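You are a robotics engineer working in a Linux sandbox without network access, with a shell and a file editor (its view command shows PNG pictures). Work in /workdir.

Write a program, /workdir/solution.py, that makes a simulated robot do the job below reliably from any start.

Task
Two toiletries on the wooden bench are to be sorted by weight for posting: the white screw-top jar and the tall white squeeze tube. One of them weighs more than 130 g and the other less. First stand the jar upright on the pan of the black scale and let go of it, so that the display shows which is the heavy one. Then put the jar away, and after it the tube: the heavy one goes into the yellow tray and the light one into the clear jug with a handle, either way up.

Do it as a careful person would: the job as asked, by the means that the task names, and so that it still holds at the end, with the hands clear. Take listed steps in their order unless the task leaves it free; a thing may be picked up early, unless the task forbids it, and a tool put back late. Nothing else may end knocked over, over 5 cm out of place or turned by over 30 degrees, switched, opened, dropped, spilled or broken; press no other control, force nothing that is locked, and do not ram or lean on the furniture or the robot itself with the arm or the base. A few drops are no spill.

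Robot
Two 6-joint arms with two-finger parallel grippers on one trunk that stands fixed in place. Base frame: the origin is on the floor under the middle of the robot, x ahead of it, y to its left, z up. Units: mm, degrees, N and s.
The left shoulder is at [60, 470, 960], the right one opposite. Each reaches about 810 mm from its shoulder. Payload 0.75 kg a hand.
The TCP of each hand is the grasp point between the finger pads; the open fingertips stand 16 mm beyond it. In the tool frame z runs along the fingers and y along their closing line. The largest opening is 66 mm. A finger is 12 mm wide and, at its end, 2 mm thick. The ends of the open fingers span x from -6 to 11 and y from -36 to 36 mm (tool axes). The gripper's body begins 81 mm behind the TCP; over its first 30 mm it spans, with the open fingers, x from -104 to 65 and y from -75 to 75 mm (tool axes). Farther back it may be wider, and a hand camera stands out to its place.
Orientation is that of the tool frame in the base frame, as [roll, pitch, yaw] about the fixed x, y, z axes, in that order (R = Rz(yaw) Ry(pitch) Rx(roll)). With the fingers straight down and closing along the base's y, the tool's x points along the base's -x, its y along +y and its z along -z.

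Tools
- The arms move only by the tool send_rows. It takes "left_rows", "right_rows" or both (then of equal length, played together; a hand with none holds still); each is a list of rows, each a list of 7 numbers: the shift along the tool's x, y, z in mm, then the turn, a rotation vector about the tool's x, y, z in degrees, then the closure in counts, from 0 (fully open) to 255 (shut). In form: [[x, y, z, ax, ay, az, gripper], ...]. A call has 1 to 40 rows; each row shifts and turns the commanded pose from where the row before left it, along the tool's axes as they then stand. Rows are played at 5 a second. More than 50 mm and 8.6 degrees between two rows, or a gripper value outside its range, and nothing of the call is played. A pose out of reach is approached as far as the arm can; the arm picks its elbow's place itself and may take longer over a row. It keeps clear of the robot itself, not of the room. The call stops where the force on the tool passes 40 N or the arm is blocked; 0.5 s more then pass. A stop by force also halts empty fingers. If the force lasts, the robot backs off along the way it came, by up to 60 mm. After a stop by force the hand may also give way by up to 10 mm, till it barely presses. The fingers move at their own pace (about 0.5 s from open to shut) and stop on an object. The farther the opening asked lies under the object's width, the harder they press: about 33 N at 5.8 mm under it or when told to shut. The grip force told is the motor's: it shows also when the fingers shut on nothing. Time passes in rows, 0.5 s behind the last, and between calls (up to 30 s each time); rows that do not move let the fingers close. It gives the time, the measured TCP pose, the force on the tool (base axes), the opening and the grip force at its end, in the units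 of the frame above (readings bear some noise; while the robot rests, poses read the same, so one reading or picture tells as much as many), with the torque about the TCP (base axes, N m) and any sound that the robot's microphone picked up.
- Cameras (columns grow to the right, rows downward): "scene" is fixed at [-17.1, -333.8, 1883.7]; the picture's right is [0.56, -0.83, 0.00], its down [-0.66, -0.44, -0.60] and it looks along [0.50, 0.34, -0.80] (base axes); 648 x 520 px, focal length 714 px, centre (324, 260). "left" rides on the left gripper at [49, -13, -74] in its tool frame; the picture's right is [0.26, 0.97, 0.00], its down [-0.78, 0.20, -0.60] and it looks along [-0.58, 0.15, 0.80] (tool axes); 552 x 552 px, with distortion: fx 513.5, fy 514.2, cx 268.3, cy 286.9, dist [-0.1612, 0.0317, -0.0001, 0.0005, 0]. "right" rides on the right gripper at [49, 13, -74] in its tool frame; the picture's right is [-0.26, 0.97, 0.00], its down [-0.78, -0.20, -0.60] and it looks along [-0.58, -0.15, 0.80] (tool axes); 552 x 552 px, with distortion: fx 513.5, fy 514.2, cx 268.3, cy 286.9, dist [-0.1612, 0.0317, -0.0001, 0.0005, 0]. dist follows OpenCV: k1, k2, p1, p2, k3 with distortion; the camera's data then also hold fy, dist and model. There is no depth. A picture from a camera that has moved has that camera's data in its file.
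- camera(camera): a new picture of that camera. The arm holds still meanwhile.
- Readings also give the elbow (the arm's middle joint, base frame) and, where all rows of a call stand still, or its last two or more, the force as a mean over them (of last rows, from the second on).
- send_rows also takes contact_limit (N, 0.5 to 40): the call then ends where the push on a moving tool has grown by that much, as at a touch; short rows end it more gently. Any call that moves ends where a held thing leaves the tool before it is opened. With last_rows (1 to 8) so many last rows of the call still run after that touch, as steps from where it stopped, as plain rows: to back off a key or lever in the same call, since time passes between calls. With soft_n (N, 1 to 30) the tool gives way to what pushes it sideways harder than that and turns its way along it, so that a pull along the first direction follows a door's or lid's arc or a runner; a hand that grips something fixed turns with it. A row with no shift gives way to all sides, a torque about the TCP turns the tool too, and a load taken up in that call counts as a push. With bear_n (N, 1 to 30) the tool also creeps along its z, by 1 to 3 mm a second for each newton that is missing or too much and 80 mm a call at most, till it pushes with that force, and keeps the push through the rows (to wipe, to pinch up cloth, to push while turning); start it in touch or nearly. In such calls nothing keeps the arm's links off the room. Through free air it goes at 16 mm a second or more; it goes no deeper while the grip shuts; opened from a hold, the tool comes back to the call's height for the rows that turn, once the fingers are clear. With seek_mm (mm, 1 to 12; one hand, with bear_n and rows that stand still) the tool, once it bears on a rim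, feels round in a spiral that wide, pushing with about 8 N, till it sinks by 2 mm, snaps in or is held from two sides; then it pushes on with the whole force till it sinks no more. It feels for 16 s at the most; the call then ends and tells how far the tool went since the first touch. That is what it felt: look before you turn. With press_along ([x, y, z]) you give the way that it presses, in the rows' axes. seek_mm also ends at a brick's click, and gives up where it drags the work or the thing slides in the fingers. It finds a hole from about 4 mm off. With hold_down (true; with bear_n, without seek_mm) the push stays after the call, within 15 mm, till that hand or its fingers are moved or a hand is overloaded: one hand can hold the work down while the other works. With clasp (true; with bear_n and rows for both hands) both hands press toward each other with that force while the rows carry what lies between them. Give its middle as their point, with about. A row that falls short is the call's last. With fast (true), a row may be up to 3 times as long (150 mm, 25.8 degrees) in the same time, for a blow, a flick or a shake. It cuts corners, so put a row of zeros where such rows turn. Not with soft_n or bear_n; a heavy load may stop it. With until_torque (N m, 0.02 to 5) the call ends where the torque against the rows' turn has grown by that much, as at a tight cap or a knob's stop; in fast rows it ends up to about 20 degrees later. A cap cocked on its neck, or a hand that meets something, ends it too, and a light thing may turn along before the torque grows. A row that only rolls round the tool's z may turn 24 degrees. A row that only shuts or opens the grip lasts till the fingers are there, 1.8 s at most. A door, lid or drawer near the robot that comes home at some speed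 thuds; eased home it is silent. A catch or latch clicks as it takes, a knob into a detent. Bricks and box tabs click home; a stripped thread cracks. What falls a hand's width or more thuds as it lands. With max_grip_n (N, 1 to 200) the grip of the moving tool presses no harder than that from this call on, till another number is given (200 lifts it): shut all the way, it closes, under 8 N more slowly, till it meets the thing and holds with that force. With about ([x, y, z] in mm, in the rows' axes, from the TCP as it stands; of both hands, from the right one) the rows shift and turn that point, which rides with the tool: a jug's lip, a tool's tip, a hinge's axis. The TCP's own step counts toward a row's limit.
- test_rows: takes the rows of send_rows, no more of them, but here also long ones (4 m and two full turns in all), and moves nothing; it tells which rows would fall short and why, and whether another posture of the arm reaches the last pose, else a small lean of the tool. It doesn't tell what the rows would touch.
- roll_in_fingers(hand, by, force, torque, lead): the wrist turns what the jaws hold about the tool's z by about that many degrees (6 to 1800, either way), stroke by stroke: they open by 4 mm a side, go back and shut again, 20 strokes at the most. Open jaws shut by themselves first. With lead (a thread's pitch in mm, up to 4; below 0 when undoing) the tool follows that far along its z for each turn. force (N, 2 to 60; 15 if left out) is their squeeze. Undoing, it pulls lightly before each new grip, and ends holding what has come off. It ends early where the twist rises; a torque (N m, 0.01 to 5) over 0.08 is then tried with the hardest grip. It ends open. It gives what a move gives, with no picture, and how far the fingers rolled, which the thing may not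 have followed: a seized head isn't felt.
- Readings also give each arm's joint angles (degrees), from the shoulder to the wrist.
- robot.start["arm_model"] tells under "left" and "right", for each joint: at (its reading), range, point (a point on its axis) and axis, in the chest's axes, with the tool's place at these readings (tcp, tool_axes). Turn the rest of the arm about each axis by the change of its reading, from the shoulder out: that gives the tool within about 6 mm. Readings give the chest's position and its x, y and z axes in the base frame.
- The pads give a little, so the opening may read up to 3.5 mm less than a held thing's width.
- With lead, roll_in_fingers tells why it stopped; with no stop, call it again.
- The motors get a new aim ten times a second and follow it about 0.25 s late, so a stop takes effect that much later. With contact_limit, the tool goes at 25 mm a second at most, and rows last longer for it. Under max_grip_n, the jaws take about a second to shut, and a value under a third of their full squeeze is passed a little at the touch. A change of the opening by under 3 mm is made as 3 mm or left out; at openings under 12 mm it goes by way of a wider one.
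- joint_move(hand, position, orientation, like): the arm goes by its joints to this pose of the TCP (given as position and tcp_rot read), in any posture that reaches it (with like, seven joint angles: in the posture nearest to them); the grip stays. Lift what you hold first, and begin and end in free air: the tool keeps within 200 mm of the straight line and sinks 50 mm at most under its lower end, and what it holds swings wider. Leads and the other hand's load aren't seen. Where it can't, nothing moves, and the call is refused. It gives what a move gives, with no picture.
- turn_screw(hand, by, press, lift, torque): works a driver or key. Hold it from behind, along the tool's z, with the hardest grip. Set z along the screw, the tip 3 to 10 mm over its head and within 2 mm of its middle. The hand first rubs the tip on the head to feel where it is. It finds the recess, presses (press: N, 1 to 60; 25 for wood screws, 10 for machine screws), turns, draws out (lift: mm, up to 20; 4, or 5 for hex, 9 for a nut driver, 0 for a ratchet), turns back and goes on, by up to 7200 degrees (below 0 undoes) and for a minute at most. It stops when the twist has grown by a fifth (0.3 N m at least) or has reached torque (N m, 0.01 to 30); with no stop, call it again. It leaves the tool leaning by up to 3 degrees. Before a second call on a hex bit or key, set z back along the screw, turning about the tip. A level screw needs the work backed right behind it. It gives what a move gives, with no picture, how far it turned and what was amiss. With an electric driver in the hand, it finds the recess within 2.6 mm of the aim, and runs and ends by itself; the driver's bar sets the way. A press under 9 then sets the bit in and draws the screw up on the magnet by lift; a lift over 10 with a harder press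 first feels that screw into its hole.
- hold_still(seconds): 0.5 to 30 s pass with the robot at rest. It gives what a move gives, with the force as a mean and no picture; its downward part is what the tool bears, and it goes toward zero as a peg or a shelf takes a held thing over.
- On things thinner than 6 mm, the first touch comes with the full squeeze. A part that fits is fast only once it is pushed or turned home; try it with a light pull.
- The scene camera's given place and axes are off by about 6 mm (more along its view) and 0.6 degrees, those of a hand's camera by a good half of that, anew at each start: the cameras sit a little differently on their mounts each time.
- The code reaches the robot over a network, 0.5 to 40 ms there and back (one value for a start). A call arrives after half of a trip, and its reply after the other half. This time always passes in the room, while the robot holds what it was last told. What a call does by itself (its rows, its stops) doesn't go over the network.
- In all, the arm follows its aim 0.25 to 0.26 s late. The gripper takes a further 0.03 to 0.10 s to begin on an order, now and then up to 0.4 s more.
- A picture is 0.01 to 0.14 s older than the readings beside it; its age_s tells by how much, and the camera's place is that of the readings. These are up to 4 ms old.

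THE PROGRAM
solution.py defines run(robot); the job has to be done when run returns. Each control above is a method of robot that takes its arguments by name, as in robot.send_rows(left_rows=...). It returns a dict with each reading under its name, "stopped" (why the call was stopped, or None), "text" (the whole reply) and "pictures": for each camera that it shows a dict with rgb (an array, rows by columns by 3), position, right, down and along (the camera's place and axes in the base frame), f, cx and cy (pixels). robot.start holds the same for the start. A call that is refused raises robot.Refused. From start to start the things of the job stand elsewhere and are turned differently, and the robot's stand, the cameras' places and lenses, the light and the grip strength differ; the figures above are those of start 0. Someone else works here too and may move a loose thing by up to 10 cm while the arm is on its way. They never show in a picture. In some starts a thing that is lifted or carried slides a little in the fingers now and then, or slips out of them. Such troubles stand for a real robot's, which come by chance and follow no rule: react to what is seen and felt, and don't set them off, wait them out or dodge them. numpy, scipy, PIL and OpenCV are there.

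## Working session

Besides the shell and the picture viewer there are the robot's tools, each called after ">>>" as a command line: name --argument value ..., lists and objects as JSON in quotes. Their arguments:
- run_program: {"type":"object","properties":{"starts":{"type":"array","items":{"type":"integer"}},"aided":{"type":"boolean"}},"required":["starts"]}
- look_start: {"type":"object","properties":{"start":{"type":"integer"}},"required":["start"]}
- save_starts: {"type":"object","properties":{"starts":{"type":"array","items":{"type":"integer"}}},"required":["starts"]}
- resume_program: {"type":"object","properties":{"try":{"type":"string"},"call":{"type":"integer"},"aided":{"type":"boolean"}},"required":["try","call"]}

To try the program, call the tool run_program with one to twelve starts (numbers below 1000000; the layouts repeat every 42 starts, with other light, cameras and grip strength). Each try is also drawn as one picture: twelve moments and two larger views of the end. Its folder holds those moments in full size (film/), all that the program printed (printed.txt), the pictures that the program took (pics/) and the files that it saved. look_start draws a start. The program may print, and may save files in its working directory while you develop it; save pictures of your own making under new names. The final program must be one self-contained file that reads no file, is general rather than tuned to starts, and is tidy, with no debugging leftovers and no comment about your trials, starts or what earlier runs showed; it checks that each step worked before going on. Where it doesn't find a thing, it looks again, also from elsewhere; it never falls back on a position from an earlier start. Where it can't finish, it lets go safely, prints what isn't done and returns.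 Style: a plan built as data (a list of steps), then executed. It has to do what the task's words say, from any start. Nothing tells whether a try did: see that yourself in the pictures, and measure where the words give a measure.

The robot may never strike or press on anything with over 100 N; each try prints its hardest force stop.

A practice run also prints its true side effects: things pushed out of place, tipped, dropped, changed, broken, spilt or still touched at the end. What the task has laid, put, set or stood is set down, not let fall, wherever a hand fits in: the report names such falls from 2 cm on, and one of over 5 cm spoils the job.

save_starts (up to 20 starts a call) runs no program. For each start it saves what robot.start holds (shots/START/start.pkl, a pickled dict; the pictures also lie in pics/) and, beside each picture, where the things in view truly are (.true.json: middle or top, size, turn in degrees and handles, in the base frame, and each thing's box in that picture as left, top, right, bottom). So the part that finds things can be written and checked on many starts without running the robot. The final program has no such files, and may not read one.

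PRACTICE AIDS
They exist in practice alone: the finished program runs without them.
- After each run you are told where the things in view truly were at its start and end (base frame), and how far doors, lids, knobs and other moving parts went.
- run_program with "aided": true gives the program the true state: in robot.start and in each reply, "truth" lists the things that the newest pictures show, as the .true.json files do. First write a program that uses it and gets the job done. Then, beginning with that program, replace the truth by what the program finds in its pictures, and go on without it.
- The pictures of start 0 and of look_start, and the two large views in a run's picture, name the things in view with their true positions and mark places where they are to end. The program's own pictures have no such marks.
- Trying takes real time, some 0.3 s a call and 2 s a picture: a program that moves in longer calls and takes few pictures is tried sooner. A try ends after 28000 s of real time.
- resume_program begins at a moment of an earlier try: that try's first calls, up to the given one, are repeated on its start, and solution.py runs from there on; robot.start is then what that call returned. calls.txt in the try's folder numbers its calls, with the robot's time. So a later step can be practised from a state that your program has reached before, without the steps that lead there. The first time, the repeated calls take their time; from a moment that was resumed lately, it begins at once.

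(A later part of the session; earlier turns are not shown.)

>>> run_program --starts '[1,2,3,4]' --aided true

```text
start 1: the program ran to its end; ended at 167 s after 124 calls; force stops 0; side effects: jug was pushed out of place; picture: runs/008_start1/film.png
truly, at the start (base frame, mm): vitamin jar middle [410.0, -50.0, 951.0], turned 90.0 degrees; dosing scale pan top [598.0, 20.0, 918.0], turned -90.0 degrees; pocket finds tray inside top [520.0, -180.0, 904.0], turned -180.0 degrees; hand cream tube middle [400.0, 90.0, 990.0], turned 90.0 degrees; measuring jug middle [520.0, 198.0, 963.0], turned 90.0 degrees; door key middle [340.0, 460.0, 901.0], turned 130.0 degrees; coin middle [340.0, 520.0, 901.0], turned 90.0 degrees; coat button middle [340.0, 590.0, 902.0], turned 90.0 degrees; sorting bench right drawer middle [499.0, 437.0, 781.0], slid to 0.0 (shut 0.0, open 336.0); pocket finds tray middle [520.0, -180.0, 920.0], turned -180.0 degrees; ultraviolet steriliser start button middle [662.0, 390.0, 918.0], slid to -0.0 (shut 0.0, open 3.0); toothbrush middle [564.0, 732.0, 906.0], turned -158.0 degrees
truly, at the end (base frame, mm): vitamin jar middle [548.0, -181.0, 955.0], turned 43.0 degrees; dosing scale pan top [598.0, 20.0, 918.0], turned -90.0 degrees; pocket finds tray inside top [520.0, -180.0, 904.0], turned 180.0 degrees; hand cream tube middle [550.0, 207.0, 994.0], turned 154.0 degrees; measuring jug middle [543.0, 205.0, 963.0], turned 54.0 degrees; door key middle [340.0, 460.0, 901.0], turned 130.0 degrees
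truly, parts that move: sorting bench right drawer slides from 0 (shut) to 336 (open) mm: 0 at the start, 0 to 0 on the way, 0 at the end; ultraviolet steriliser start button slides from 0 (shut) to 3 (open) mm: -0 at the start, -0 to -0 on the way, -0 at the end; dosing scale tare button slides from 0 (shut) to 2 (open) mm: -0 at the start, -0 to -0 on the way, -0 at the end; sorting bench far right drawer slides from 0 (shut) to 336 (open) mm: 0 at the start, 0 to 0 on the way, 0 at the end; travel soap case lid turns from 0 (shut) to 120 (open) degrees: -0 at the start, -0 to -0 on the way, -0 at the end; hand vacuum power button slides from 0 (shut) to 2 (open) mm: -0 at the start, -0 to -0 on the way, -0 at the end; mending chest ribbon drawer slides from 0 (shut) to 125 (open) mm: 0 at the start, 0 to 0 on the way, 0 at the end; mending chest elastic drawer slides from 0 (shut) to 125 (open) mm: 0 at the start, 0 to 0 on the way, 0 at the end
[44] The jar weighs 161 g.
[124] Done: the jar is in the tray, the tube is in the jug

start 2: the program ran to its end; ended at 200 s after 127 calls; force stops 0; side effects: none; picture: runs/008_start2/film.png
truly, at the start (base frame, mm): vitamin jar middle [410.0, -50.0, 951.0], turned 90.0 degrees; dosing scale pan top [598.0, 20.0, 918.0], turned -90.0 degrees; pocket finds tray inside top [520.0, -180.0, 904.0], turned -180.0 degrees; hand cream tube middle [400.0, 90.0, 990.0], turned 90.0 degrees; measuring jug middle [520.0, 198.0, 963.0], turned 90.0 degrees; door key middle [340.0, 460.0, 901.0], turned 130.0 degrees; coin middle [340.0, 520.0, 901.0], turned 90.0 degrees; coat button middle [340.0, 590.0, 902.0], turned 90.0 degrees; sorting bench right drawer middle [499.0, 437.0, 781.0], slid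 to 0.0 (shut 0.0, open 336.0); ultraviolet steriliser start button middle [662.0, 390.0, 918.0], slid to -0.0 (shut 0.0, open 3.0); pocket finds tray middle [520.0, -180.0, 920.0], turned -180.0 degrees; toothbrush middle [564.0, 732.0, 906.0], turned -158.0 degrees
truly, at the end (base frame, mm): vitamin jar middle [543.0, -178.0, 955.0], turned 40.0 degrees; dosing scale pan top [598.0, 20.0, 918.0], turned -90.0 degrees; pocket finds tray inside top [520.0, -180.0, 904.0], turned -180.0 degrees; hand cream tube middle [531.0, 216.0, 994.0], turned 157.0 degrees; measuring jug middle [520.0, 198.0, 963.0], turned 90.0 degrees
truly, parts that move: sorting bench right drawer slides from 0 (shut) to 336 (open) mm: 0 at the start, 0 to 0 on the way, 0 at the end; ultraviolet steriliser start button slides from 0 (shut) to 3 (open) mm: -0 at the start, -0 to -0 on the way, -0 at the end; dosing scale tare button slides from 0 (shut) to 2 (open) mm: -0 at the start, -0 to -0 on the way, -0 at the end; sorting bench far right drawer slides from 0 (shut) to 336 (open) mm: 0 at the start, 0 to 0 on the way, 0 at the end; travel soap case lid turns from 0 (shut) to 120 (open) degrees: -0 at the start, -0 to -0 on the way, -0 at the end; mending chest elastic drawer slides from 0 (shut) to 125 (open) mm: 0 at the start, 0 to 0 on the way, 0 at the end; hand vacuum power button slides from 0 (shut) to 2 (open) mm: -0 at the start, -0 to -0 on the way, -0 at the end; mending chest ribbon drawer slides from 0 (shut) to 125 (open) mm: 0 at the start, 0 to 0 on the way, 0 at the end
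[53] The jar weighs 161 g.
[127] Done: the jar is in the tray, the tube is in the jug

start 3: the program ran to its end; ended at 197 s after 134 calls; force stops 1, the hardest at 40 N; side effects: none; picture: runs/008_start3/film.png
truly, at the start (base frame, mm): vitamin jar middle [460.0, -50.0, 951.0], turned 90.0 degrees; dosing scale pan top [648.0, 20.0, 918.0], turned -90.0 degrees; pocket finds tray inside top [570.0, -180.0, 904.0], turned -180.0 degrees; hand cream tube middle [450.0, 90.0, 990.0], turned 90.0 degrees; measuring jug middle [570.0, 198.0, 963.0], turned 90.0 degrees; door key middle [390.0, 460.0, 901.0], turned 130.0 degrees; coin middle [390.0, 520.0, 901.0], turned 90.0 degrees; coat button middle [390.0, 590.0, 902.0], turned 90.0 degrees
truly, at the end (base frame, mm): vitamin jar middle [571.0, -173.0, 955.0], turned 117.0 degrees; dosing scale pan top [648.0, 20.0, 918.0], turned -90.0 degrees; pocket finds tray inside top [570.0, -180.0, 904.0], turned -180.0 degrees; hand cream tube middle [556.0, 221.0, 994.0], turned 155.0 degrees; measuring jug middle [570.0, 198.0, 963.0], turned 90.0 degrees
truly, parts that move: dosing scale tare button slides from 0 (shut) to 2 (open) mm: -0 at the start, -0 to -0 on the way, -0 at the end; sorting bench far right drawer slides from 0 (shut) to 336 (open) mm: 0 at the start, 0 to 0 on the way, 0 at the end; travel soap case lid turns from 0 (shut) to 120 (open) degrees: -0 at the start, -0 to -0 on the way, -0 at the end; hand vacuum power button slides from 0 (shut) to 2 (open) mm: -0 at the start, -0 to -0 on the way, -0 at the end; mending chest elastic drawer slides from 0 (shut) to 125 (open) mm: 0 at the start, 0 to 0 on the way, 0 at the end; ultraviolet steriliser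 start button slides from 0 (shut) to 3 (open) mm: -0 at the start, -0 to -0 on the way, -0 at the end; sorting bench right drawer slides from 0 (shut) to 336 (open) mm: 0 at the start, 0 to 0 on the way, 0 at the end; mending chest ribbon drawer slides from 0 (shut) to 125 (open) mm: 0 at the start, 0 to 0 on the way, 0 at the end
[24] Setback at 'stand the jar on the scale': the right arm stopped in row 1 (right hand): the force on the tool passed its limit at 40 N (the readings are from after the
[62] The jar weighs 161 g.
[134] Done: the jar is in the tray, the tube is in the jug

start 4: the program ran to its end; ended at 157 s after 120 calls; force stops 0; side effects: none; picture: runs/008_start4/film.png
truly, at the start (base frame, mm): vitamin jar middle [410.0, -50.0, 951.0], turned 90.0 degrees; dosing scale pan top [598.0, 20.0, 918.0], turned -90.0 degrees; pocket finds tray inside top [520.0, -180.0, 904.0], turned -180.0 degrees; hand cream tube middle [400.0, 90.0, 990.0], turned 90.0 degrees; measuring jug middle [520.0, 198.0, 963.0], turned 90.0 degrees; door key middle [340.0, 460.0, 901.0], turned 130.0 degrees; coin middle [340.0, 520.0, 901.0], turned 90.0 degrees; coat button middle [340.0, 590.0, 902.0], turned 90.0 degrees; sorting bench right drawer middle [499.0, 437.0, 781.0], slid to 0.0 (shut 0.0, open 336.0); pocket finds tray middle [520.0, -180.0, 920.0], turned -180.0 degrees; ultraviolet steriliser start button middle [662.0, 390.0, 918.0], slid to -0.0 (shut 0.0, open 3.0); toothbrush middle [564.0, 732.0, 906.0], turned -158.0 degrees
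truly, at the end (base frame, mm): vitamin jar middle [545.0, -185.0, 955.0], turned 46.0 degrees; dosing scale pan top [598.0, 20.0, 918.0], turned -90.0 degrees; hand cream tube middle [526.0, 217.0, 994.0], turned 153.0 degrees; measuring jug middle [520.0, 198.0, 963.0], turned 90.0 degrees; coat button middle [340.0, 590.0, 902.0], turned 90.0 degrees; coin middle [340.0, 520.0, 901.0], turned 90.0 degrees; clothes peg jaw middle [338.0, 899.0, 905.0], turned to -0.0 degrees (shut 0.0, open 20.0); door key middle [340.0, 460.0, 901.0], turned 130.0 degrees; clothes peg jaw middle [338.0, 999.0, 905.0], turned to -0.0 degrees (shut 0.0, open 20.0)
truly, parts that move: sorting bench right drawer slides from 0 (shut) to 336 (open) mm: 0 at the start, 0 to 0 on the way, 0 at the end; ultraviolet steriliser start button slides from 0 (shut) to 3 (open) mm: -0 at the start, -0 to -0 on the way, -0 at the end; clothes peg jaw turns from 0 (shut) to 20 (open) degrees: -0 at the start, -0 to -0 on the way, -0 at the end; clothes peg jaw turns from 0 (shut) to 20 (open) degrees: -0 at the start, -0 to -0 on the way, -0 at the end; dosing scale tare button slides from 0 (shut) to 2 (open) mm: -0 at the start, -0 to -0 on the way, -0 at the end; sorting bench far right drawer slides from 0 (shut) to 336 (open) mm: 0 at the start, 0 to 0 on the way, 0 at the end; travel soap case lid turns from 0 (shut) to 120 (open) degrees: -0 at the start, -0 to -0 on the way, -0 at the end; mending chest elastic drawer slides from 0 (shut) to 125 (open) mm: 0 at the start, 0 to 0 on the way, 0 at the end
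[46] The jar weighs 161 g.
[120] Done: the jar is in the tray, the tube is in the jug
```

```bash
cd /workdir && ls . src dev runs && wc -l src/*.py && cat src/10_head.py src/20_shapes.py src/30_view.py
```

```text
.:
dev
pics
runs
shots
solution.py
src
start0

dev:
aided0.py
build.sh
cal.pkl
d1.py
d2.py
disp.pkl
f1.py
f1s.py
f2.py
font.txt
j1.py
j2.py
kin.py
l1.py
lib.py
m1.png
m2.png
med_left.npy
med_right.npy
mont.py
mp.py
o1.py
o2.py
o3.py
p1.py
rl.py
sol.py
t1.py
t2.py
t3.py
t4.py
t5.py
t6.py
t7.py
t8.py
tab.py
v0.py
wrap.py

runs:
004_start2
005_start1
005_start2
005_start4
005_start5
005_start6
005_start7
006_start7
007_start1
008_start1
008_start2
008_start3
008_start4

src:
10_head.py
20_shapes.py
30_view.py
40_bench.py
45_display.py
50_arm.py
60_plan.py
70_job.py
   91 src/10_head.py
  131 src/20_shapes.py
  208 src/30_view.py
  202 src/40_bench.py
  110 src/45_display.py
  172 src/50_arm.py
  212 src/60_plan.py
  417 src/70_job.py
 1543 total
"""Weigh the jar on the scale, then sort the jar and the tube into the tray and the jug.

Things are found by fitting their outlines to edges in the pictures. The scene camera
sets the frame in which they are kept; each hand camera tells how far its hand truly
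is from its readings. Poses are 4 x 4 matrices, lengths mm and angles degrees.
"""
from dataclasses import dataclass, field
from functools import cached_property, lru_cache
from itertools import islice, product
from typing import Callable

import cv2
import numpy as np
from scipy.ndimage import distance_transform_edt
from scipy.spatial.transform import Rotation

LIMIT_G = 130
BENCH_Z = 900.0
BENCH_AREA = ((280, -620), (840, 620))
SHOULDERS = {"left": np.array([60.0, 470, 960]), "right": np.array([60.0, -470, 960])}


class Setback(Exception):
    """Something did not go as planned; the step may be tried again."""


# ---------------------------------------------------------------- geometry

def rotation(vector):
    return cv2.Rodrigues(np.radians(np.asarray(vector, float)))[0]


def rotation_vector(matrix):
    return Rotation.from_matrix(matrix[:3, :3]).as_rotvec(degrees=True)


def pose(at=(0, 0, 0), turn=(0, 0, 0)):
    """Pose from a position and a rotation vector or matrix."""
    result = np.eye(4)
    result[:3, :3] = turn if np.ndim(turn) == 2 else rotation(turn)
    result[:3, 3] = at
    return result


def inverse(frame):
    return pose(-frame[:3, :3].T @ frame[:3, 3], frame[:3, :3].T)


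def apply(frame, points):
    """Points moved by a pose, or by each pose of a stack."""
    offset = frame[..., :3, 3] if frame.ndim == 2 else frame[..., None, :3, 3]
    return np.asarray(points) @ np.swapaxes(frame[..., :3, :3], -1, -2) + offset


def nudged(frame, shift=(0, 0, 0), turn=(0, 0, 0)):
    """The pose shifted, and turned about its own origin, in the outer frame's axes."""
    return pose(frame[:3, 3] + shift, rotation(turn) @ frame[:3, :3])


def raised(frame, height):
    return nudged(frame, (0, 0, height))


def distance(first, second):
    return float(np.linalg.norm(first[:3, 3] - second[:3, 3]))


def between(first, second, step_mm, step_deg):
    """Evenly spaced poses after the first, up to and including the second."""
    shift = second[:3, 3] - first[:3, 3]
    turn = rotation_vector(second @ inverse(first))
    count = int(max(np.linalg.norm(shift) / step_mm, np.linalg.norm(turn) / step_deg)) + 1
    return [nudged(first, shift * k / count, turn * k / count) for k in range(1, count + 1)]


def grid(low, high, step):
    axes = [np.arange(a, b + step / 2, step) for a, b in zip(low, high)]
    return np.stack(np.meshgrid(*axes), -1).reshape(-1, len(axes))


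def walk(loop, step):
    """Evenly spaced points on a closed polygon, and its direction at each."""
    legs = np.roll(loop, -1, 0) - loop
    lengths = np.linalg.norm(legs, axis=1)
    starts = np.r_[0, np.cumsum(lengths)]
    marks = np.arange(step / 2, starts[-1], step)
    leg = np.searchsorted(starts, marks, side="right") - 1
    directions = legs[leg] / lengths[leg, None]
    return loop[leg] + directions * (marks - starts[leg])[:, None], directions


# ---------------------------------------------------------------- shapes

def ring(z, half_x, half_y=None):
    angles = np.linspace(0, 2 * np.pi, 32, endpoint=False)
    return np.column_stack([half_x * np.cos(angles), (half_y or half_x) * np.sin(angles),
                            np.full(len(angles), z)])


def plate(z, length, width, corner=0, x=0):
    """A level rectangle with rounded corners."""
    return np.array([(x + sx * (length / 2 - corner) + corner * np.cos(angle),
                      sy * (width / 2 - corner) + corner * np.sin(angle), z)
                     for k, (sx, sy) in enumerate([(1, 1), (-1, 1), (-1, -1), (1, -1)])
                     for angle in np.linspace(k, k + 1, 5 if corner else 1) * np.pi / 2])


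def rod(start, end, radius):
    axes = np.linalg.svd([np.subtract(end, start)])[2]
    loop = ring(0, radius)[::4, :2] @ axes[1:]
    return [loop + start, loop + end]


@dataclass(eq=False)
class Shape:
    """Convex parts, each lofted through its loops, and lines that show from above."""
    parts: list
    lines: list = field(default_factory=list)
    hollow: bool = False
    grain: float = 4

    @cached_property
    def corners(self):
        return [np.vstack(part) for part in self.parts]

    @cached_property
    def middle(self):
        return (self.corners[0].min(0) + self.corners[0].max(0)) / 2

    @cached_property
    def skin(self):
        """Points all over the surface."""
        points = []
        for part in self.parts:
            bottom, top = (0.02 * loop + 0.98 * loop.mean(0) for loop in (part[0], part[-1]))
            loops = [bottom, *part] if self.hollow else [bottom, *part, top]
            for low, high in zip(loops, loops[1:]):
                count = int(np.linalg.norm(high - low, axis=1).max() / self.grain) + 2
                points += [walk(low + share * (high - low), self.grain)[0]
                           for share in np.linspace(0, 1, count)]
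        return np.vstack(points + self.corners)

    @cached_property
    def distances(self):
        """Distances to the surface on a 3 mm grid, and the grid's corner."""
        corner = self.skin.min(0) - 75
        is_air = np.ones(np.ceil((self.skin.max(0) + 75 - corner) / 3).astype(int), bool)
        is_air[tuple(np.round((self.skin - corner) / 3).astype(int).T)] = False
        return np.minimum(distance_transform_edt(is_air, 3), 70).astype(np.float32), corner

    def gaps(self, points):
        """Distance of each point from the surface, 70 mm at the most."""
        distances, corner = self.distances
        cells = ((points - (corner - 1.5)) / 3).astype(np.int32)
        return distances.take(np.ravel_multi_index(np.moveaxis(cells, -1, 0), distances.shape, "clip"))


@dataclass(eq=False)
class Kind:
    """A thing of the job, with its origin under its foot."""
    shape: Shape
    colour: str
    yaws: tuple
    search_step: float
    floor: float = 0
    floor_size: tuple = (0, 0)
    lying: np.ndarray = None
    upended: np.ndarray = None

    @cached_property
    def height(self):
        return self.shape.skin[:, 2].max()


JUG_HANDLE = [(46, 0, 110), (86.5, 0, 102.5), (78, 0, 39), (42, 0, 33)]
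DISPLAY_X, PAN_X = -86, 18

KINDS = {
    "scale": Kind(
        Shape([[plate(0, 205, 155, 17), plate(11, 217, 166.5, 17), plate(18, 217, 166.5, 17)]],
              [plate(18, 25.5, 61, x=DISPLAY_X)]),
        "black", tuple(range(0, 180, 10)), 8, floor=18, floor_size=(217, 166)),
    "tray": Kind(
        Shape([[plate(0, 190, 129, 10), plate(40, 206, 146, 18)]],
              [plate(40, 206, 146, 18), plate(40, 190.5, 131, 11)], hollow=True),
        "yellow", tuple(range(0, 180, 10)), 8, floor=4, floor_size=(186, 126)),
    "jug": Kind(
        Shape([[ring(0, 39.5), ring(124.5, 47.3)],
               *(rod(a, b, 5.5) for a, b in zip(JUG_HANDLE, JUG_HANDLE[1:]))],
              [ring(124.5, 46.8)], hollow=True),
        "white", (0, 90, 180, 270), 5, floor=5, floor_size=(70, 70)),
    "jar": Kind(
        Shape([[ring(0, 22), ring(4, 25), ring(71, 25), ring(84, 19.7)],
               [ring(86.5, 22.4), ring(105.7, 22.4)]], [ring(105.7, 22.4)]),
        "white", (0,), 4, lying=pose((-50, 0, 25), (0, 90, 0))),
    "tube": Kind(
        Shape([[ring(21, 15.8), ring(90, 17.7, 10.7), ring(140, 20, 5.5), ring(180, 17.3, 1.5)],
               [ring(0, 14.3), ring(19.5, 14.3)]]),
        "white", (0, 45, 90, 135), 4,
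        lying=pose((-85, 0, 17), (0, 95, 0)) @ pose(turn=(0, 0, 90)),
        upended=pose((0, 0, 180), (180, 0, 0))),
}

FINGER = [np.array([(-1.6, 0, 16), (8.65, 0, 16), (8.15, 2.35, 16), (-3, 1, 16)]),
          np.array([(-21.1, 5.2, -40), (17, 0, -40), (20, 24.95, -40), (-8.2, 21, -40)])]
FINGER_ROOT = [FINGER[1], plate(-81, 50, 40) + (0, 22, 0)]
CAMERA_FACE = np.array([(60, 36, -52), (60, -36, -52), (26, -36, -78), (26, 36, -78)], float)
ARM_RADIUS = 45
PALM = Shape([[plate(-81, 169, 150, x=-19.5), plate(-125, 169, 150, x=-19.5)],
              [CAMERA_FACE, CAMERA_FACE + (14, 0, -20)],
              rod((0, 0, -125), (0, 0, -200), ARM_RADIUS)], grain=18)
FULL_OPENING = 66


@lru_cache(maxsize=None)
def fingers(opening, roots=True):
    """Both fingers in the tool frame, at an opening in mm."""
    parts = (FINGER, FINGER_ROOT) if roots else (FINGER,)
    return Shape([[(loop + (0, opening / 2, 0)) * (1, side, 1) for loop in part]
                  for side in (1, -1) for part in parts], grain=9)


# ---------------------------------------------------------------- pictures

def camera_pose(picture):
    axes = np.column_stack([picture["right"], picture["down"], picture["along"]])
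    return pose(picture["position"], Rotation.from_matrix(axes).as_matrix())


def sample(image, pixels):
    flat = pixels.reshape(-1, 2).astype(np.float32)
    block = np.resize(flat, (len(flat) // 1024 + 1, 1024, 2))
    values = cv2.remap(image, block, None, cv2.INTER_LINEAR).reshape(-1, *image.shape[2:])
    return values[:len(flat)].reshape(*pixels.shape[:-1], *image.shape[2:])


def doubled(normals):
    """Directions at twice their angle, so that opposite ones count alike."""
    x, y = normals[..., 0], normals[..., 1]
    return np.stack([x * x - y * y, 2 * x * y], -1)


def within(polygon, pixels, margin):
    legs = np.roll(polygon, -1, 0) - polygon
    normals = legs[:, ::-1] * (1, -1) / (np.linalg.norm(legs, axis=1)[:, None] + 1e-9)
    return (pixels @ normals.T - (polygon * normals).sum(1) < -margin).all(1)


def soft_step(values, width):
    return (0.5 + 0.5 * np.tanh(values / width)).astype(np.float32)


class View:
    """A picture freed of distortion, with its edges and its camera's pose.

    Methods that take `seen` want the shape's pose in the camera's frame.
    """

    def __init__(self, picture):
        rgb = picture["rgb"]
        self.camera = camera_pose(picture)
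        self.focal = picture["f"]
        self.centre = np.array([picture["cx"], picture["cy"]], float)
        valid = np.ones(rgb.shape[:2], np.uint8)
        if "dist" in picture:
            lens = np.array([[self.focal, 0, picture["cx"]], [0, picture["fy"], picture["cy"]],
                             [0, 0, 1]])
            self.centre += 20
            ideal = np.array([[self.focal, 0, self.centre[0]], [0, self.focal, self.centre[1]],
                              [0, 0, 1]])
            maps = cv2.initUndistortRectifyMap(lens, np.array(picture["dist"], float), None, ideal,
                                               (rgb.shape[1] + 40, rgb.shape[0] + 40), cv2.CV_32FC1)
            valid = cv2.remap(valid, *maps, cv2.INTER_NEAREST)
            rgb = cv2.remap(rgb, *maps, cv2.INTER_LINEAR, borderMode=cv2.BORDER_REPLICATE)
        self.rgb = rgb.astype(np.float32)
        self.valid = cv2.erode(valid, np.ones((5, 5), np.uint8), borderValue=0)
        self.free = self.valid.copy()
        red, green, blue = cv2.split(self.rgb / 160)
        self.tones = cv2.merge([(red + green + blue) / 3, 2 * (red - green), 2 * (green - blue)])
        self.tensor = cv2.GaussianBlur(self.gradients(0.8), (0, 0), 0.7)
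        self.edges = self.tensor[..., :2] / (self.tensor[..., 2:] + 0.025 ** 2)

    def gradients(self, blur):
        """Structure tensor: the doubled direction of the gradient, then its energy."""
        tones = cv2.GaussianBlur(self.tones, (0, 0), blur)
        gx, gy = (cv2.Sobel(tones, cv2.CV_32F, *order, scale=1 / 8) for order in ((1, 0), (0, 1)))
        return np.dstack([(gx * gx - gy * gy).sum(2), 2 * (gx * gy).sum(2),
                          (gx * gx + gy * gy).sum(2)])

    def soft_edges(self, blur):
        tensor = self.gradients(blur) * blur ** 2
        return tensor[..., :2] / (tensor[..., 2:] + 0.05 ** 2) * self.free[..., None]

    @cached_property
    def colours(self):
        """How much each pixel looks white, yellow or black beside the bench's wood."""
        logs = np.log(cv2.GaussianBlur(self.rgb, (0, 0), 1) + 4)
        warmth, light = logs[..., 0] - logs[..., 2], logs.mean(2)
        spots = grid(*BENCH_AREA, 15)
        pixels = self.project(apply(inverse(self.camera), np.c_[spots, np.full(len(spots), BENCH_Z)]))
        pixels = pixels[sample(self.free, pixels) > 0]
        warmths, lights = (sample(image, pixels) if len(pixels) else image for image in (warmth, light))
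        wood = max(np.percentile(warmths, 62), 0.2)
        warmth, light = warmth / wood, light - np.median(lights[warmths >= np.median(warmths)])
        return {"white": soft_step(0.85 - warmth, 0.15) * soft_step(light + 0.6, 0.15),
                "yellow": soft_step(warmth - 0.9, 0.2) * soft_step(light + 0.7, 0.15),
                "black": soft_step(0.75 - warmth, 0.2) * (0.6 + 0.4 * soft_step(-light, 0.3))}

    def project(self, points):
        return self.focal * points[..., :2] / np.maximum(points[..., 2:], 1) + self.centre

    def hulls(self, shape, seen):
        """Each part's silhouette, as points of the shape and as pixels."""
        found = []
        for corners in shape.corners:
            points = apply(seen, corners)
            ahead = points[:, 2] > 12
            if ahead.sum() > 3:
                pixels = self.project(points[ahead]).astype(np.float32)
                order = cv2.convexHull(pixels, returnPoints=False).ravel()
                found.append((corners[ahead][order], pixels[order]))
        return found

    def cover(self, mask, shape, frame, margin):
        """Blank out in the mask what the shape hides, and some pixels around it."""
        for _, polygon in self.hulls(shape, inverse(self.camera) @ frame):
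            polygon = np.round(polygon).astype(np.int32)
            cv2.fillConvexPoly(mask, polygon, 0)
            cv2.polylines(mask, [polygon], True, 0, 2 * margin + 1)

    def outline(self, shape, seen, step=4):
        """Points of the shape on its visible edges, their pixels and the normals there."""
        hulls = self.hulls(shape, seen)
        pieces = [np.zeros((0, 6))]
        lines = [line for line in shape.lines if inverse(seen)[2, 3] > line[0, 2]]
        for index, loop in enumerate([hull[0] for hull in hulls] + lines):
            points, directions = walk(loop, step)
            pixels = self.project(apply(seen, points))
            is_line = index >= len(hulls)
            inside = np.zeros(len(points), bool)
            for other, (_, polygon) in enumerate(hulls):
                if other != index:
                    inside |= within(polygon, pixels, 1.5 if is_line else -1)
            pieces.append(np.c_[points, directions][inside == is_line])
        points, directions = np.hsplit(np.vstack(pieces), 2)
        pixels = self.project(apply(seen, points))
        along = self.project(apply(seen, points + 0.5 * directions)) - pixels
        normals = along[:, ::-1] * (1, -1) / (np.linalg.norm(along, axis=1)[:, None] + 1e-9)
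        return points, pixels, normals

    def nearest_edges(self, pixels, normals, reach):
        """Distance along each normal to the likeliest edge, and that edge's strength."""
        offsets = np.arange(-reach - 1, reach + 2)
        tensor = sample(self.tensor, pixels[:, None] + offsets[:, None] * normals[:, None])
        across = 2 * (tensor[..., :2] * doubled(normals)[:, None]).sum(2) - tensor[..., 2]
        slope = np.sqrt(np.maximum(across, 0))
        before, here, after = slope[:, :-2], slope[:, 1:-1], slope[:, 2:]
        strength = here / (here + 0.04) * ((here >= before) & (here > after))
        best = (strength * np.exp(-(offsets[1:-1] / reach) ** 2)).argmax(1)
        at = np.arange(len(best)), best
        bend = np.minimum(before[at] - 2 * here[at] + after[at], -1e-9)
        fine = np.clip(0.5 * (before[at] - after[at]) / bend, -0.5, 0.5)
        return offsets[best + 1] + fine, strength[at]

    def support(self, shape, seen, free):
        """How well edges bear out the visible outline (0 to 1), and the share that is visible."""
        _, pixels, normals = self.outline(shape, seen)
        visible = sample(free, pixels) > 0
        if visible.sum() < 5:
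            return 0.0, 0.0
        pixels, normals = pixels[visible], normals[visible]
        agreement = (sample(self.edges, pixels) * doubled(normals)).sum(1)
        # Short ends count nearly as much as long sides.
        weights = 1 / (3 + (normals @ normals.T > 0.9).sum(1))
        return float(np.average(agreement, weights=weights)), float(visible.mean())


@dataclass
class Term:
    """A shape in a view; `seen` gives its pose in the camera's frame for some parameters."""
    view: View
    shape: Shape
    seen: Callable
    free: np.ndarray
    reach: float = 1.0

    def evidence(self, values):
        support, visible = self.view.support(self.shape, self.seen(values), self.free)
        return (support - 0.2) * visible ** 0.5

    def gaps(self, values, reach):
        """Per outline point: how it moves with each parameter, its edge's distance and weight."""
        points, pixels, normals = self.view.outline(self.shape, self.seen(values))
        visible = sample(self.free, pixels) > 0
        points, pixels, normals = points[visible], pixels[visible], normals[visible]
        if len(points) < 4:
            return np.zeros((0, len(values))), np.zeros(0), np.zeros(0)
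        reach = max(2, round(reach * self.reach))
        slopes = [((self.view.project(apply(self.seen(values + step), points)) - pixels)
                   * normals).sum(1) / 0.05 for step in 0.05 * np.eye(len(values))]
        gaps, strengths = self.view.nearest_edges(pixels, normals, reach)
        return np.column_stack(slopes) / reach, gaps / reach, (strengths / 0.6) ** 2


def fit(terms, spreads, reaches, start=None):
    """Parameters that lay the outlines on edges, held near zero by their expected spreads."""
    prior = np.asarray(spreads, float) ** -2
    values = np.zeros(len(prior)) if start is None else np.array(start, float)
    for reach in reaches:
        slopes, gaps, strengths = map(np.concatenate, zip(*(term.gaps(values, reach) for term in terms)))
        change = np.zeros(len(values))
        for _ in range(4):
            weights = strengths / (1 + ((gaps - slopes @ change) / 0.3) ** 2)
            change = np.linalg.solve(slopes.T @ (weights[:, None] * slopes) + np.diag(prior),
                                     slopes.T @ (weights * gaps) - prior * values)
        values = values + change
    return values


def peaks(places, scores, apart, count):
    """Indices of the best scores whose places lie some way from each other."""
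    chosen = []
    for index in np.argsort(-scores)[:3000]:
        if all(np.linalg.norm(places[index] - places[other]) > apart for other in chosen):
            chosen.append(index)
            if len(chosen) == count:
                break
    return chosen
```

```bash
cd /workdir && cat src/40_bench.py src/50_arm.py
```

```text
# ---------------------------------------------------------------- finding things

FOUND = 0.5


def is_upright(frame):
    return frame[2, 2] > 0.97


def rosette(*radii):
    """The middle and eight spots on a circle of each radius."""
    return np.vstack([np.zeros((1, 3))] + [ring(0, radius)[::4] for radius in radii])


@dataclass
class Sighting:
    frame: np.ndarray
    support: float
    visible: float
    likeness: float

    @property
    def score(self):
        return self.support * self.visible ** 0.25 * min(1.0, 0.3 + self.likeness)


def best_of(sightings):
    return max(sightings, key=lambda s: s.score, default=Sighting(None, 0, 0, 0))


class Bench:
    """Where the things of the job were last seen; a thing in a hand is left out."""

    def __init__(self):
        self.frames = {}
        self.first_view = None
        self.first_frames = {}

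    def middle(self, name):
        return apply(self.frames[name], KINDS[name].shape.middle)

    def over(self, holder, spots):
        """Which of these spots (x, y) lie over the floor of the scale, the tray or the jug."""
        frame = self.frames[holder]
        local = (spots - frame[:2, 3]) @ frame[:2, :2]
        return (np.abs(local) < np.array(KINDS[holder].floor_size) / 2).all(-1)

    def holds(self, holder, name):
        """Whether the thing stands on the scale's pan, or is in the tray or the jug."""
        if holder == "scale":
            on_pan = apply(inverse(self.frames[holder]), self.frames[name][:3, 3])[:2] - (PAN_X, 0)
            return is_upright(self.frames[name]) and np.abs(on_pan).max() < 52
        return bool(self.over(holder, self.middle(name)[:2]))

    def ground(self, name, spots):
        """Height of what the thing would rest on at these spots."""
        heights = np.full(len(spots), BENCH_Z)
        if KINDS[name].lying is not None:
            for holder in self.frames:
                heights[self.over(holder, spots)] = BENCH_Z + KINDS[holder].floor
        return heights

    def gaps(self, points, without=None):
        """Distance of each point from the nearest thing."""
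        gaps = np.full(points.shape[:-1], 70.0)
        for name, frame in self.frames.items():
            if name != without:
                gaps = np.minimum(gaps, KINDS[name].shape.gaps(apply(inverse(frame), points)))
        return gaps

    def unhidden(self, view, name, frame):
        """The view's free pixels, less those where other things stand in front of this one."""
        free = view.free.copy()
        eye, middle = view.camera[:2, 3], apply(frame, KINDS[name].shape.middle)[:2]
        for other, other_frame in self.frames.items():
            if other == name or KINDS[other].height < 50 or self.over(other, middle):
                continue
            nearer = np.linalg.norm(self.middle(other)[:2] - eye) < np.linalg.norm(middle - eye)
            if nearer or KINDS[name].height < 50:
                view.cover(free, KINDS[other].shape, other_frame, 1)
        return free

    def judge(self, view, name, frame):
        kind, free = KINDS[name], self.unhidden(view, name, frame)
        seen = inverse(view.camera) @ frame
        support, visible = view.support(kind.shape, seen, free)
        inner = view.project(apply(seen, 0.75 * kind.shape.skin[::17] + 0.25 * kind.shape.middle))
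        inner = inner[sample(free, inner) > 0]
        likeness = sample(view.colours[kind.colour], inner).mean() if len(inner) else 0
        return Sighting(frame, support, visible, float(likeness))

    def refine(self, view, name, frame):
        """Move a guessed pose until the outline lies on the picture's edges."""
        shape, to_camera = KINDS[name].shape, inverse(view.camera)
        middle = apply(frame, shape.middle)
        zoom = max(1, round(view.focal / np.linalg.norm(middle - view.camera[:3, 3])))
        lean = 0.01 if frame[2, 2] > 0.9999 else 3

        def moved(x):
            return pose(middle + (x[0], x[1], 0), x[2:]) @ pose(-middle) @ frame

        term = Term(view, shape, lambda x: to_camera @ moved(x), self.unhidden(view, name, frame))
        change = fit([term], (10, 10, lean, lean, 15), (5 * zoom, 4 * zoom, 3 * zoom, 2, 2))
        return self.judge(view, name, moved(change * (1, 1, lean > 1, lean > 1, 1)))

    def best_turned(self, view, name, frame):
        """The pose turned about the vertical to where it fits the picture best."""
        free, to_camera = self.unhidden(view, name, frame), inverse(view.camera)
        turned = [nudged(frame, turn=(0, 0, yaw)) for yaw in range(0, 360, 10)]
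        return max(turned, key=lambda f: view.support(KINDS[name].shape, to_camera @ f, free)[0])

    def sweep(self, view, name, area, rests):
        """The likeliest poses of a thing anywhere in the area, in any of these resting poses."""
        kind, to_camera = KINDS[name], inverse(view.camera)
        spots = grid(*area, kind.search_step)
        spots = np.c_[spots, self.ground(name, spots)]
        middles = apply(to_camera, spots + (0, 0, apply(rests[0], kind.shape.middle)[2]))
        colour = view.colours[kind.colour] * view.free
        keep = sample(cv2.blur(colour, (15, 15)), view.project(middles)) > 0.2
        if not keep.any():
            return []
        spots = spots[keep]
        step_px = kind.search_step * view.focal / np.median(middles[keep, 2])
        edges = view.soft_edges(np.clip(0.6 * step_px, 1.2, 8))
        scores = np.zeros((len(spots), len(rests)))
        tiles = np.unique(spots[:, :2] // 120, axis=0, return_inverse=True)[1].ravel()
        for tile, (k, rest) in product(range(tiles.max() + 1), enumerate(rests)):
            members = spots[tiles == tile]
            seen = to_camera @ pose(members.mean(0)) @ rest
            points, _, normals = view.outline(kind.shape, seen, 2 * kind.search_step)
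            if len(points):
                shifts = ((members - members.mean(0)) @ to_camera[:3, :3].T)[:, None]
                inner = 0.6 * points[::4] + 0.4 * kind.shape.middle
                likeness = sample(colour, view.project(apply(seen, inner) + shifts)).mean(1)
                rim = sample(edges, view.project(apply(seen, points) + shifts))
                support = (rim * doubled(normals)).sum(2).mean(1)
                scores[tiles == tile, k] = support * np.minimum(1, 0.3 + likeness)
        return [pose(spots[i]) @ rests[scores[i].argmax()]
                for i in peaks(spots, scores.max(1), 16, 8)]

    def leaning_in_jug(self, view, name):
        """The likeliest poses of the tube leaning in the jug, either way up."""
        kind, guesses = KINDS[name], []
        floor = self.frames["jug"][:3, 3] + (0, 0, KINDS["jug"].floor)
        for foot, top, yaw, end in product(rosette(20), rosette(30), kind.yaws,
                                           (np.eye(4), kind.upended)):
            lean = np.degrees(np.cross((0, 0, 1), top - foot) / 125) + (0.9, 0, 0)
            guesses.append(pose(floor + foot, lean) @ pose(turn=(0, 0, yaw)) @ end)
        to_camera = inverse(view.camera)
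        guesses.sort(key=lambda f: -view.support(kind.shape, to_camera @ f, view.free)[0])
        return guesses[:6]

    def is_plausible(self, name, sighting):
        """Not inside another thing, and not something that was there from the start."""
        points = apply(sighting.frame, KINDS[name].shape.skin[::7])
        points = points[points[:, 2] > points[:, 2].min() + 10]
        if np.mean(self.gaps(points, without=name) < 3) > 0.06:
            return False
        if name not in self.first_frames or distance(sighting.frame, self.first_frames[name]) < 25:
            return True
        return self.judge(self.first_view, name, sighting.frame).score < sighting.score - 0.15

    def search(self, view, name):
        """The best sighting anywhere on the bench: standing, or else fallen over."""
        kind = KINDS[name]

        def refined(guesses):
            sightings = sorted((self.refine(view, name, guess) for guess in guesses),
                               key=lambda s: -s.score)
            return [s for s in sightings[:5] if self.is_plausible(name, s)]

        standing = [pose(turn=(0, 0, yaw)) for yaw in kind.yaws]
        best = best_of(self.refine(view, name, self.best_turned(view, name, s.frame))
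                       for s in refined(self.sweep(view, name, BENCH_AREA, standing))[:3])
        if best.score < 0.7 and kind.lying is not None and name in self.first_frames:
            lying = [pose(turn=(0, 0, yaw)) @ kind.lying for yaw in range(0, 360, 12)]
            best = best_of([best, *refined(self.sweep(view, name, BENCH_AREA, lying))])
            if kind.upended is not None and "jug" in self.frames:
                best = best_of([best, *refined(self.leaning_in_jug(view, name))])
        return best

    def update(self, view, name):
        """Look for a thing; tell whether it is "still", "moved", "hidden" or "lost"."""
        old = self.frames.get(name)
        stay = best_of([] if old is None else [self.refine(view, name, old)])
        if old is not None and stay.visible < 0.25:
            return "hidden"
        best = stay
        if stay.support < 0.6 or stay.likeness < 0.4:
            found = self.search(view, name)
            if found.score > max(FOUND, stay.score + 0.1):
                best = found
        if best.support < 0.42 or best.likeness < 0.3:
            return "lost"
        skin = KINDS[name].shape.skin
        if old is not None and best is stay and np.abs(apply(best.frame, skin).mean(0)
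                                                       - apply(old, skin).mean(0)).max() < 6:
            return "still"
        self.frames[name] = best.frame
        return "moved"


# ---------------------------------------------------------------- the arms

UPPER_ARM, FOREARM, WRIST = 305.9, 300.0, 199.8
# Waist, shoulder, elbow, forearm roll, wrist bend, hand roll. The elbow stays bent,
# since near full stretch the joints' friction reads as a large force on the tool.
JOINT_RANGES = np.array([(-120, -60, 29, -135, 9, -165), (120, 78, 135, 135, 121, 165)])
EASY_STRETCH = 574
PARK_JOINTS = np.array([65, -8, 80, 0, 108, 0])


def facing(heading, tilt):
    """Tool axes with the fingers tilted from straight down toward a heading."""
    return rotation((0, 0, heading)) @ rotation((0, 180 - tilt, 0))


def joint_lag(joints, forward, loaded):
    """How far each joint rests from its command, after turning forward or back."""
    shoulder, forearm, hand = np.radians(np.cumsum(joints[[1, 2, 4]]))
    elbow_lever = FOREARM * np.sin(forearm) + WRIST * np.sin(hand)
    levers = np.array([0, UPPER_ARM * np.sin(shoulder) + elbow_lever, elbow_lever, 0, 0, 0]) / 500
    lag = np.where(forward, (-0.22, -0.15, -0.5, -0.4, -0.2, -0.4), (0.22, 0, 0.65, 0.4, 0.5, 0.4))
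    lag[1] += 0 if forward[1] else 2.3 * levers[1]
    return lag + 0.25 * levers * loaded


class Arm:
    """One arm. `hand` is where the tool truly is: its reading, set right by the camera."""

    def __init__(self, robot, side):
        self.robot, self.side = robot, side
        self.shoulder = SHOULDERS[side]
        self.park_joints = PARK_JOINTS * (np.sign(self.shoulder[1]), 1, 1, 1, 1, 1)
        self.shift, self.twist, self.is_registered = np.zeros(3), np.eye(3), False
        self.closure, self.cargo, self.in_hand = 0, None, None
        self.forward = np.ones(6, bool)
        self.learned_lag = np.zeros((2, 6))
        self.take_readings(robot.start)
        self.command = self.reading
        view = View(robot.start["pictures"][side])
        self.given_mount = inverse(self.reading) @ view.camera
        self.mount = self.fit_mount(view)

    def take_readings(self, reply):
        turn = Rotation.from_euler("xyz", reply[f"{self.side}_tcp_rot"], degrees=True)
        self.reading = pose(reply[f"{self.side}_position"], turn.as_matrix())
        self.opening = reply[f"{self.side}_opening"]

    def fit_mount(self, view):
        """The camera's place on the hand, from where the fingers show in its picture."""
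        def mount(x):
            return self.given_mount @ pose(x[:3], x[3:])
        term = Term(view, fingers(self.opening, False), lambda x: inverse(mount(x)), view.free)
        return mount(fit([term], (3, 3, 3, 0.35, 0.35, 0.35), (40, 30, 20, 12, 8, 5, 3)))

    def corrected(self, reading):
        return pose(self.shift) @ reading @ pose(turn=self.twist)

    @property
    def hand(self):
        return self.corrected(self.reading)

    def joints_for(self, hands):
        """Joint angles that put the hand at a pose, or at each pose of a stack."""
        tools = pose(-self.shift) @ np.asarray(hands) @ pose(turn=self.twist.T)
        x, y, z = np.moveaxis(tools[..., :3, 3] - WRIST * tools[..., :3, 2] - self.shoulder, -1, 0)
        cosine = (x * x + y * y + z * z - UPPER_ARM ** 2 - FOREARM ** 2) / (2 * UPPER_ARM * FOREARM)
        waist, elbow = np.arctan2(y, x), np.arccos(np.clip(cosine, -1, 1))
        shoulder = np.arctan2(np.hypot(x, y), z) - np.arctan2(
            FOREARM * np.sin(elbow), UPPER_ARM + FOREARM * np.cos(elbow))
        forearm = Rotation.from_euler("ZY", np.stack([waist, shoulder + elbow], -1)).as_matrix()
        wrist = np.swapaxes(forearm, -1, -2) @ tools[..., :3, :3]
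        return np.degrees(np.stack([
            waist, shoulder, elbow, np.arctan2(wrist[..., 1, 2], wrist[..., 0, 2]),
            np.arccos(np.clip(wrist[..., 2, 2], -1, 1)),
            np.arctan2(wrist[..., 2, 1], -wrist[..., 2, 0])], -1))

    def links(self, joints):
        """The elbow, the wrist and the tool's pose as the motors would read them."""
        upper = rotation((0, 0, joints[0])) @ rotation((0, joints[1], 0))
        lower = upper @ rotation((0, joints[2], 0))
        tool = lower @ Rotation.from_euler("ZYZ", joints[3:], degrees=True).as_matrix()
        elbow = self.shoulder + UPPER_ARM * upper[:, 2]
        wrist = elbow + FOREARM * lower[:, 2]
        return elbow, wrist, pose(wrist + WRIST * tool[:, 2], tool)

    def hand_at(self, joints):
        return self.corrected(self.links(joints)[2])

    def forearms(self, hands):
        """Points along the forearm for each pose of a stack."""
        waist, shoulder = np.radians(self.joints_for(hands)[:, :2]).T
        upward = np.c_[np.sin(shoulder) * np.cos(waist), np.sin(shoulder) * np.sin(waist),
                       np.cos(shoulder)]
        elbows = self.shoulder + self.shift + UPPER_ARM * upward
        return np.linspace(elbows, hands[:, :3, 3] - WRIST * hands[:, :3, 2], 12, axis=1)

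    def strain(self, hands):
        """A cost for each pose that grows toward the joints' limits and is infinite beyond."""
        joints = self.joints_for(hands)
        cost = ((np.maximum(44 - joints[..., 2], 0) / 8) ** 2
                + (np.maximum(22 - joints[..., 4], 0) / 10) ** 2
                + (joints[..., 3] / 90) ** 2 + (joints[..., 5] / 90) ** 2)
        is_within = ((joints > JOINT_RANGES[0]) & (joints < JOINT_RANGES[1])).all(-1)
        return np.where(is_within, cost, np.inf)

    def heading_to(self, point):
        return np.degrees(np.arctan2(point[1] - self.shoulder[1], point[0] - self.shoulder[0]))

    def lifted(self, hand, height):
        """The pose raised, and drawn in as far as needed to stay in easy reach."""
        wrist = self.links(self.joints_for(hand))[1] - self.shoulder
        stretch, radius = max(np.linalg.norm(wrist), EASY_STRETCH), np.hypot(*wrist[:2])
        allowed = np.sqrt(max(stretch ** 2 - (wrist[2] + height) ** 2, 0))
        return nudged(hand, (*(wrist[:2] * min(allowed / radius - 1, 0)), height))

    def swing(self, start, end, step):
        """Poses from one to the other, with each joint turning one way only."""
        first, last = self.joints_for(start), self.joints_for(end)
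        count = int(max(distance(start, end), 4 * np.abs(last - first).max()) / step) + 1
        return [self.hand_at(joints) for joints in np.linspace(first, last, count + 1)[1:]]

    def send(self, rows, **options):
        for first in range(0, len(rows), 40):
            reply = self.robot.send_rows(**{f"{self.side}_rows": rows[first:first + 40]}, **options)
            self.take_readings(reply)
            if reply["stopped"]:
                self.command = self.reading
                raise Setback(f"the {self.side} arm {reply['stopped']}")

    def follow(self, hands, learn=True):
        """Move through the poses, commanding each joint ahead by its lag."""
        rows = []
        start = turning_points = self.joints_for(self.hand)
        for joints in self.joints_for(hands):
            advance = np.where(self.forward, 1, -1) * (joints - turning_points)
            self.forward = self.forward ^ (advance < -0.3)
            turning_points = np.where((advance > 0) | (advance < -0.3), joints, turning_points)
            lag = joint_lag(joints, self.forward, self.cargo is not None)
            lag += self.learned_lag[self.forward.astype(int), range(6)]
            for command in between(self.command, self.links(joints - lag)[2], 45, 8):
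                step = inverse(self.command) @ command
                rows.append([*step[:3, 3].tolist(), *rotation_vector(step).tolist(), self.closure])
                self.command = command
        self.send(rows)
        if learn:
            miss = (self.joints_for(self.hand) - joints) * (np.abs(turning_points - start) > 0.1)
            self.learned_lag[self.forward.astype(int), range(6)] += 0.9 * miss
            self.learned_lag = np.clip(self.learned_lag, -1.5, 1.5)

    def go_straight(self, goal, step, tolerance=None):
        """Move along a line; with a tolerance, make up for what is still missing."""
        self.follow(between(self.hand, goal, step, 3))
        for _ in range(3):
            if tolerance is None or distance(self.hand, goal) < tolerance:
                break
            self.follow([goal])

    def set_opening(self, opening):
        self.closure = round(255 * (1 - opening / FULL_OPENING))
        self.send([[0] * 6 + [self.closure]] * 2)

    def hide_in(self, scene, free, margin, with_cargo=True):
        """Blank the arm out of the scene picture's free pixels."""
        elbow, wrist, _ = self.links(self.joints_for(self.hand))
        links = Shape([rod(self.shoulder, elbow, 60), rod(elbow, wrist, ARM_RADIUS)])
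        scene.cover(free, links, pose(self.shift), margin)
        scene.cover(free, PALM, self.hand, margin)
        scene.cover(free, fingers(round(self.opening)), self.hand, margin)
        if self.cargo and with_cargo:
            scene.cover(free, KINDS[self.cargo].shape, self.hand @ self.in_hand, margin)
```

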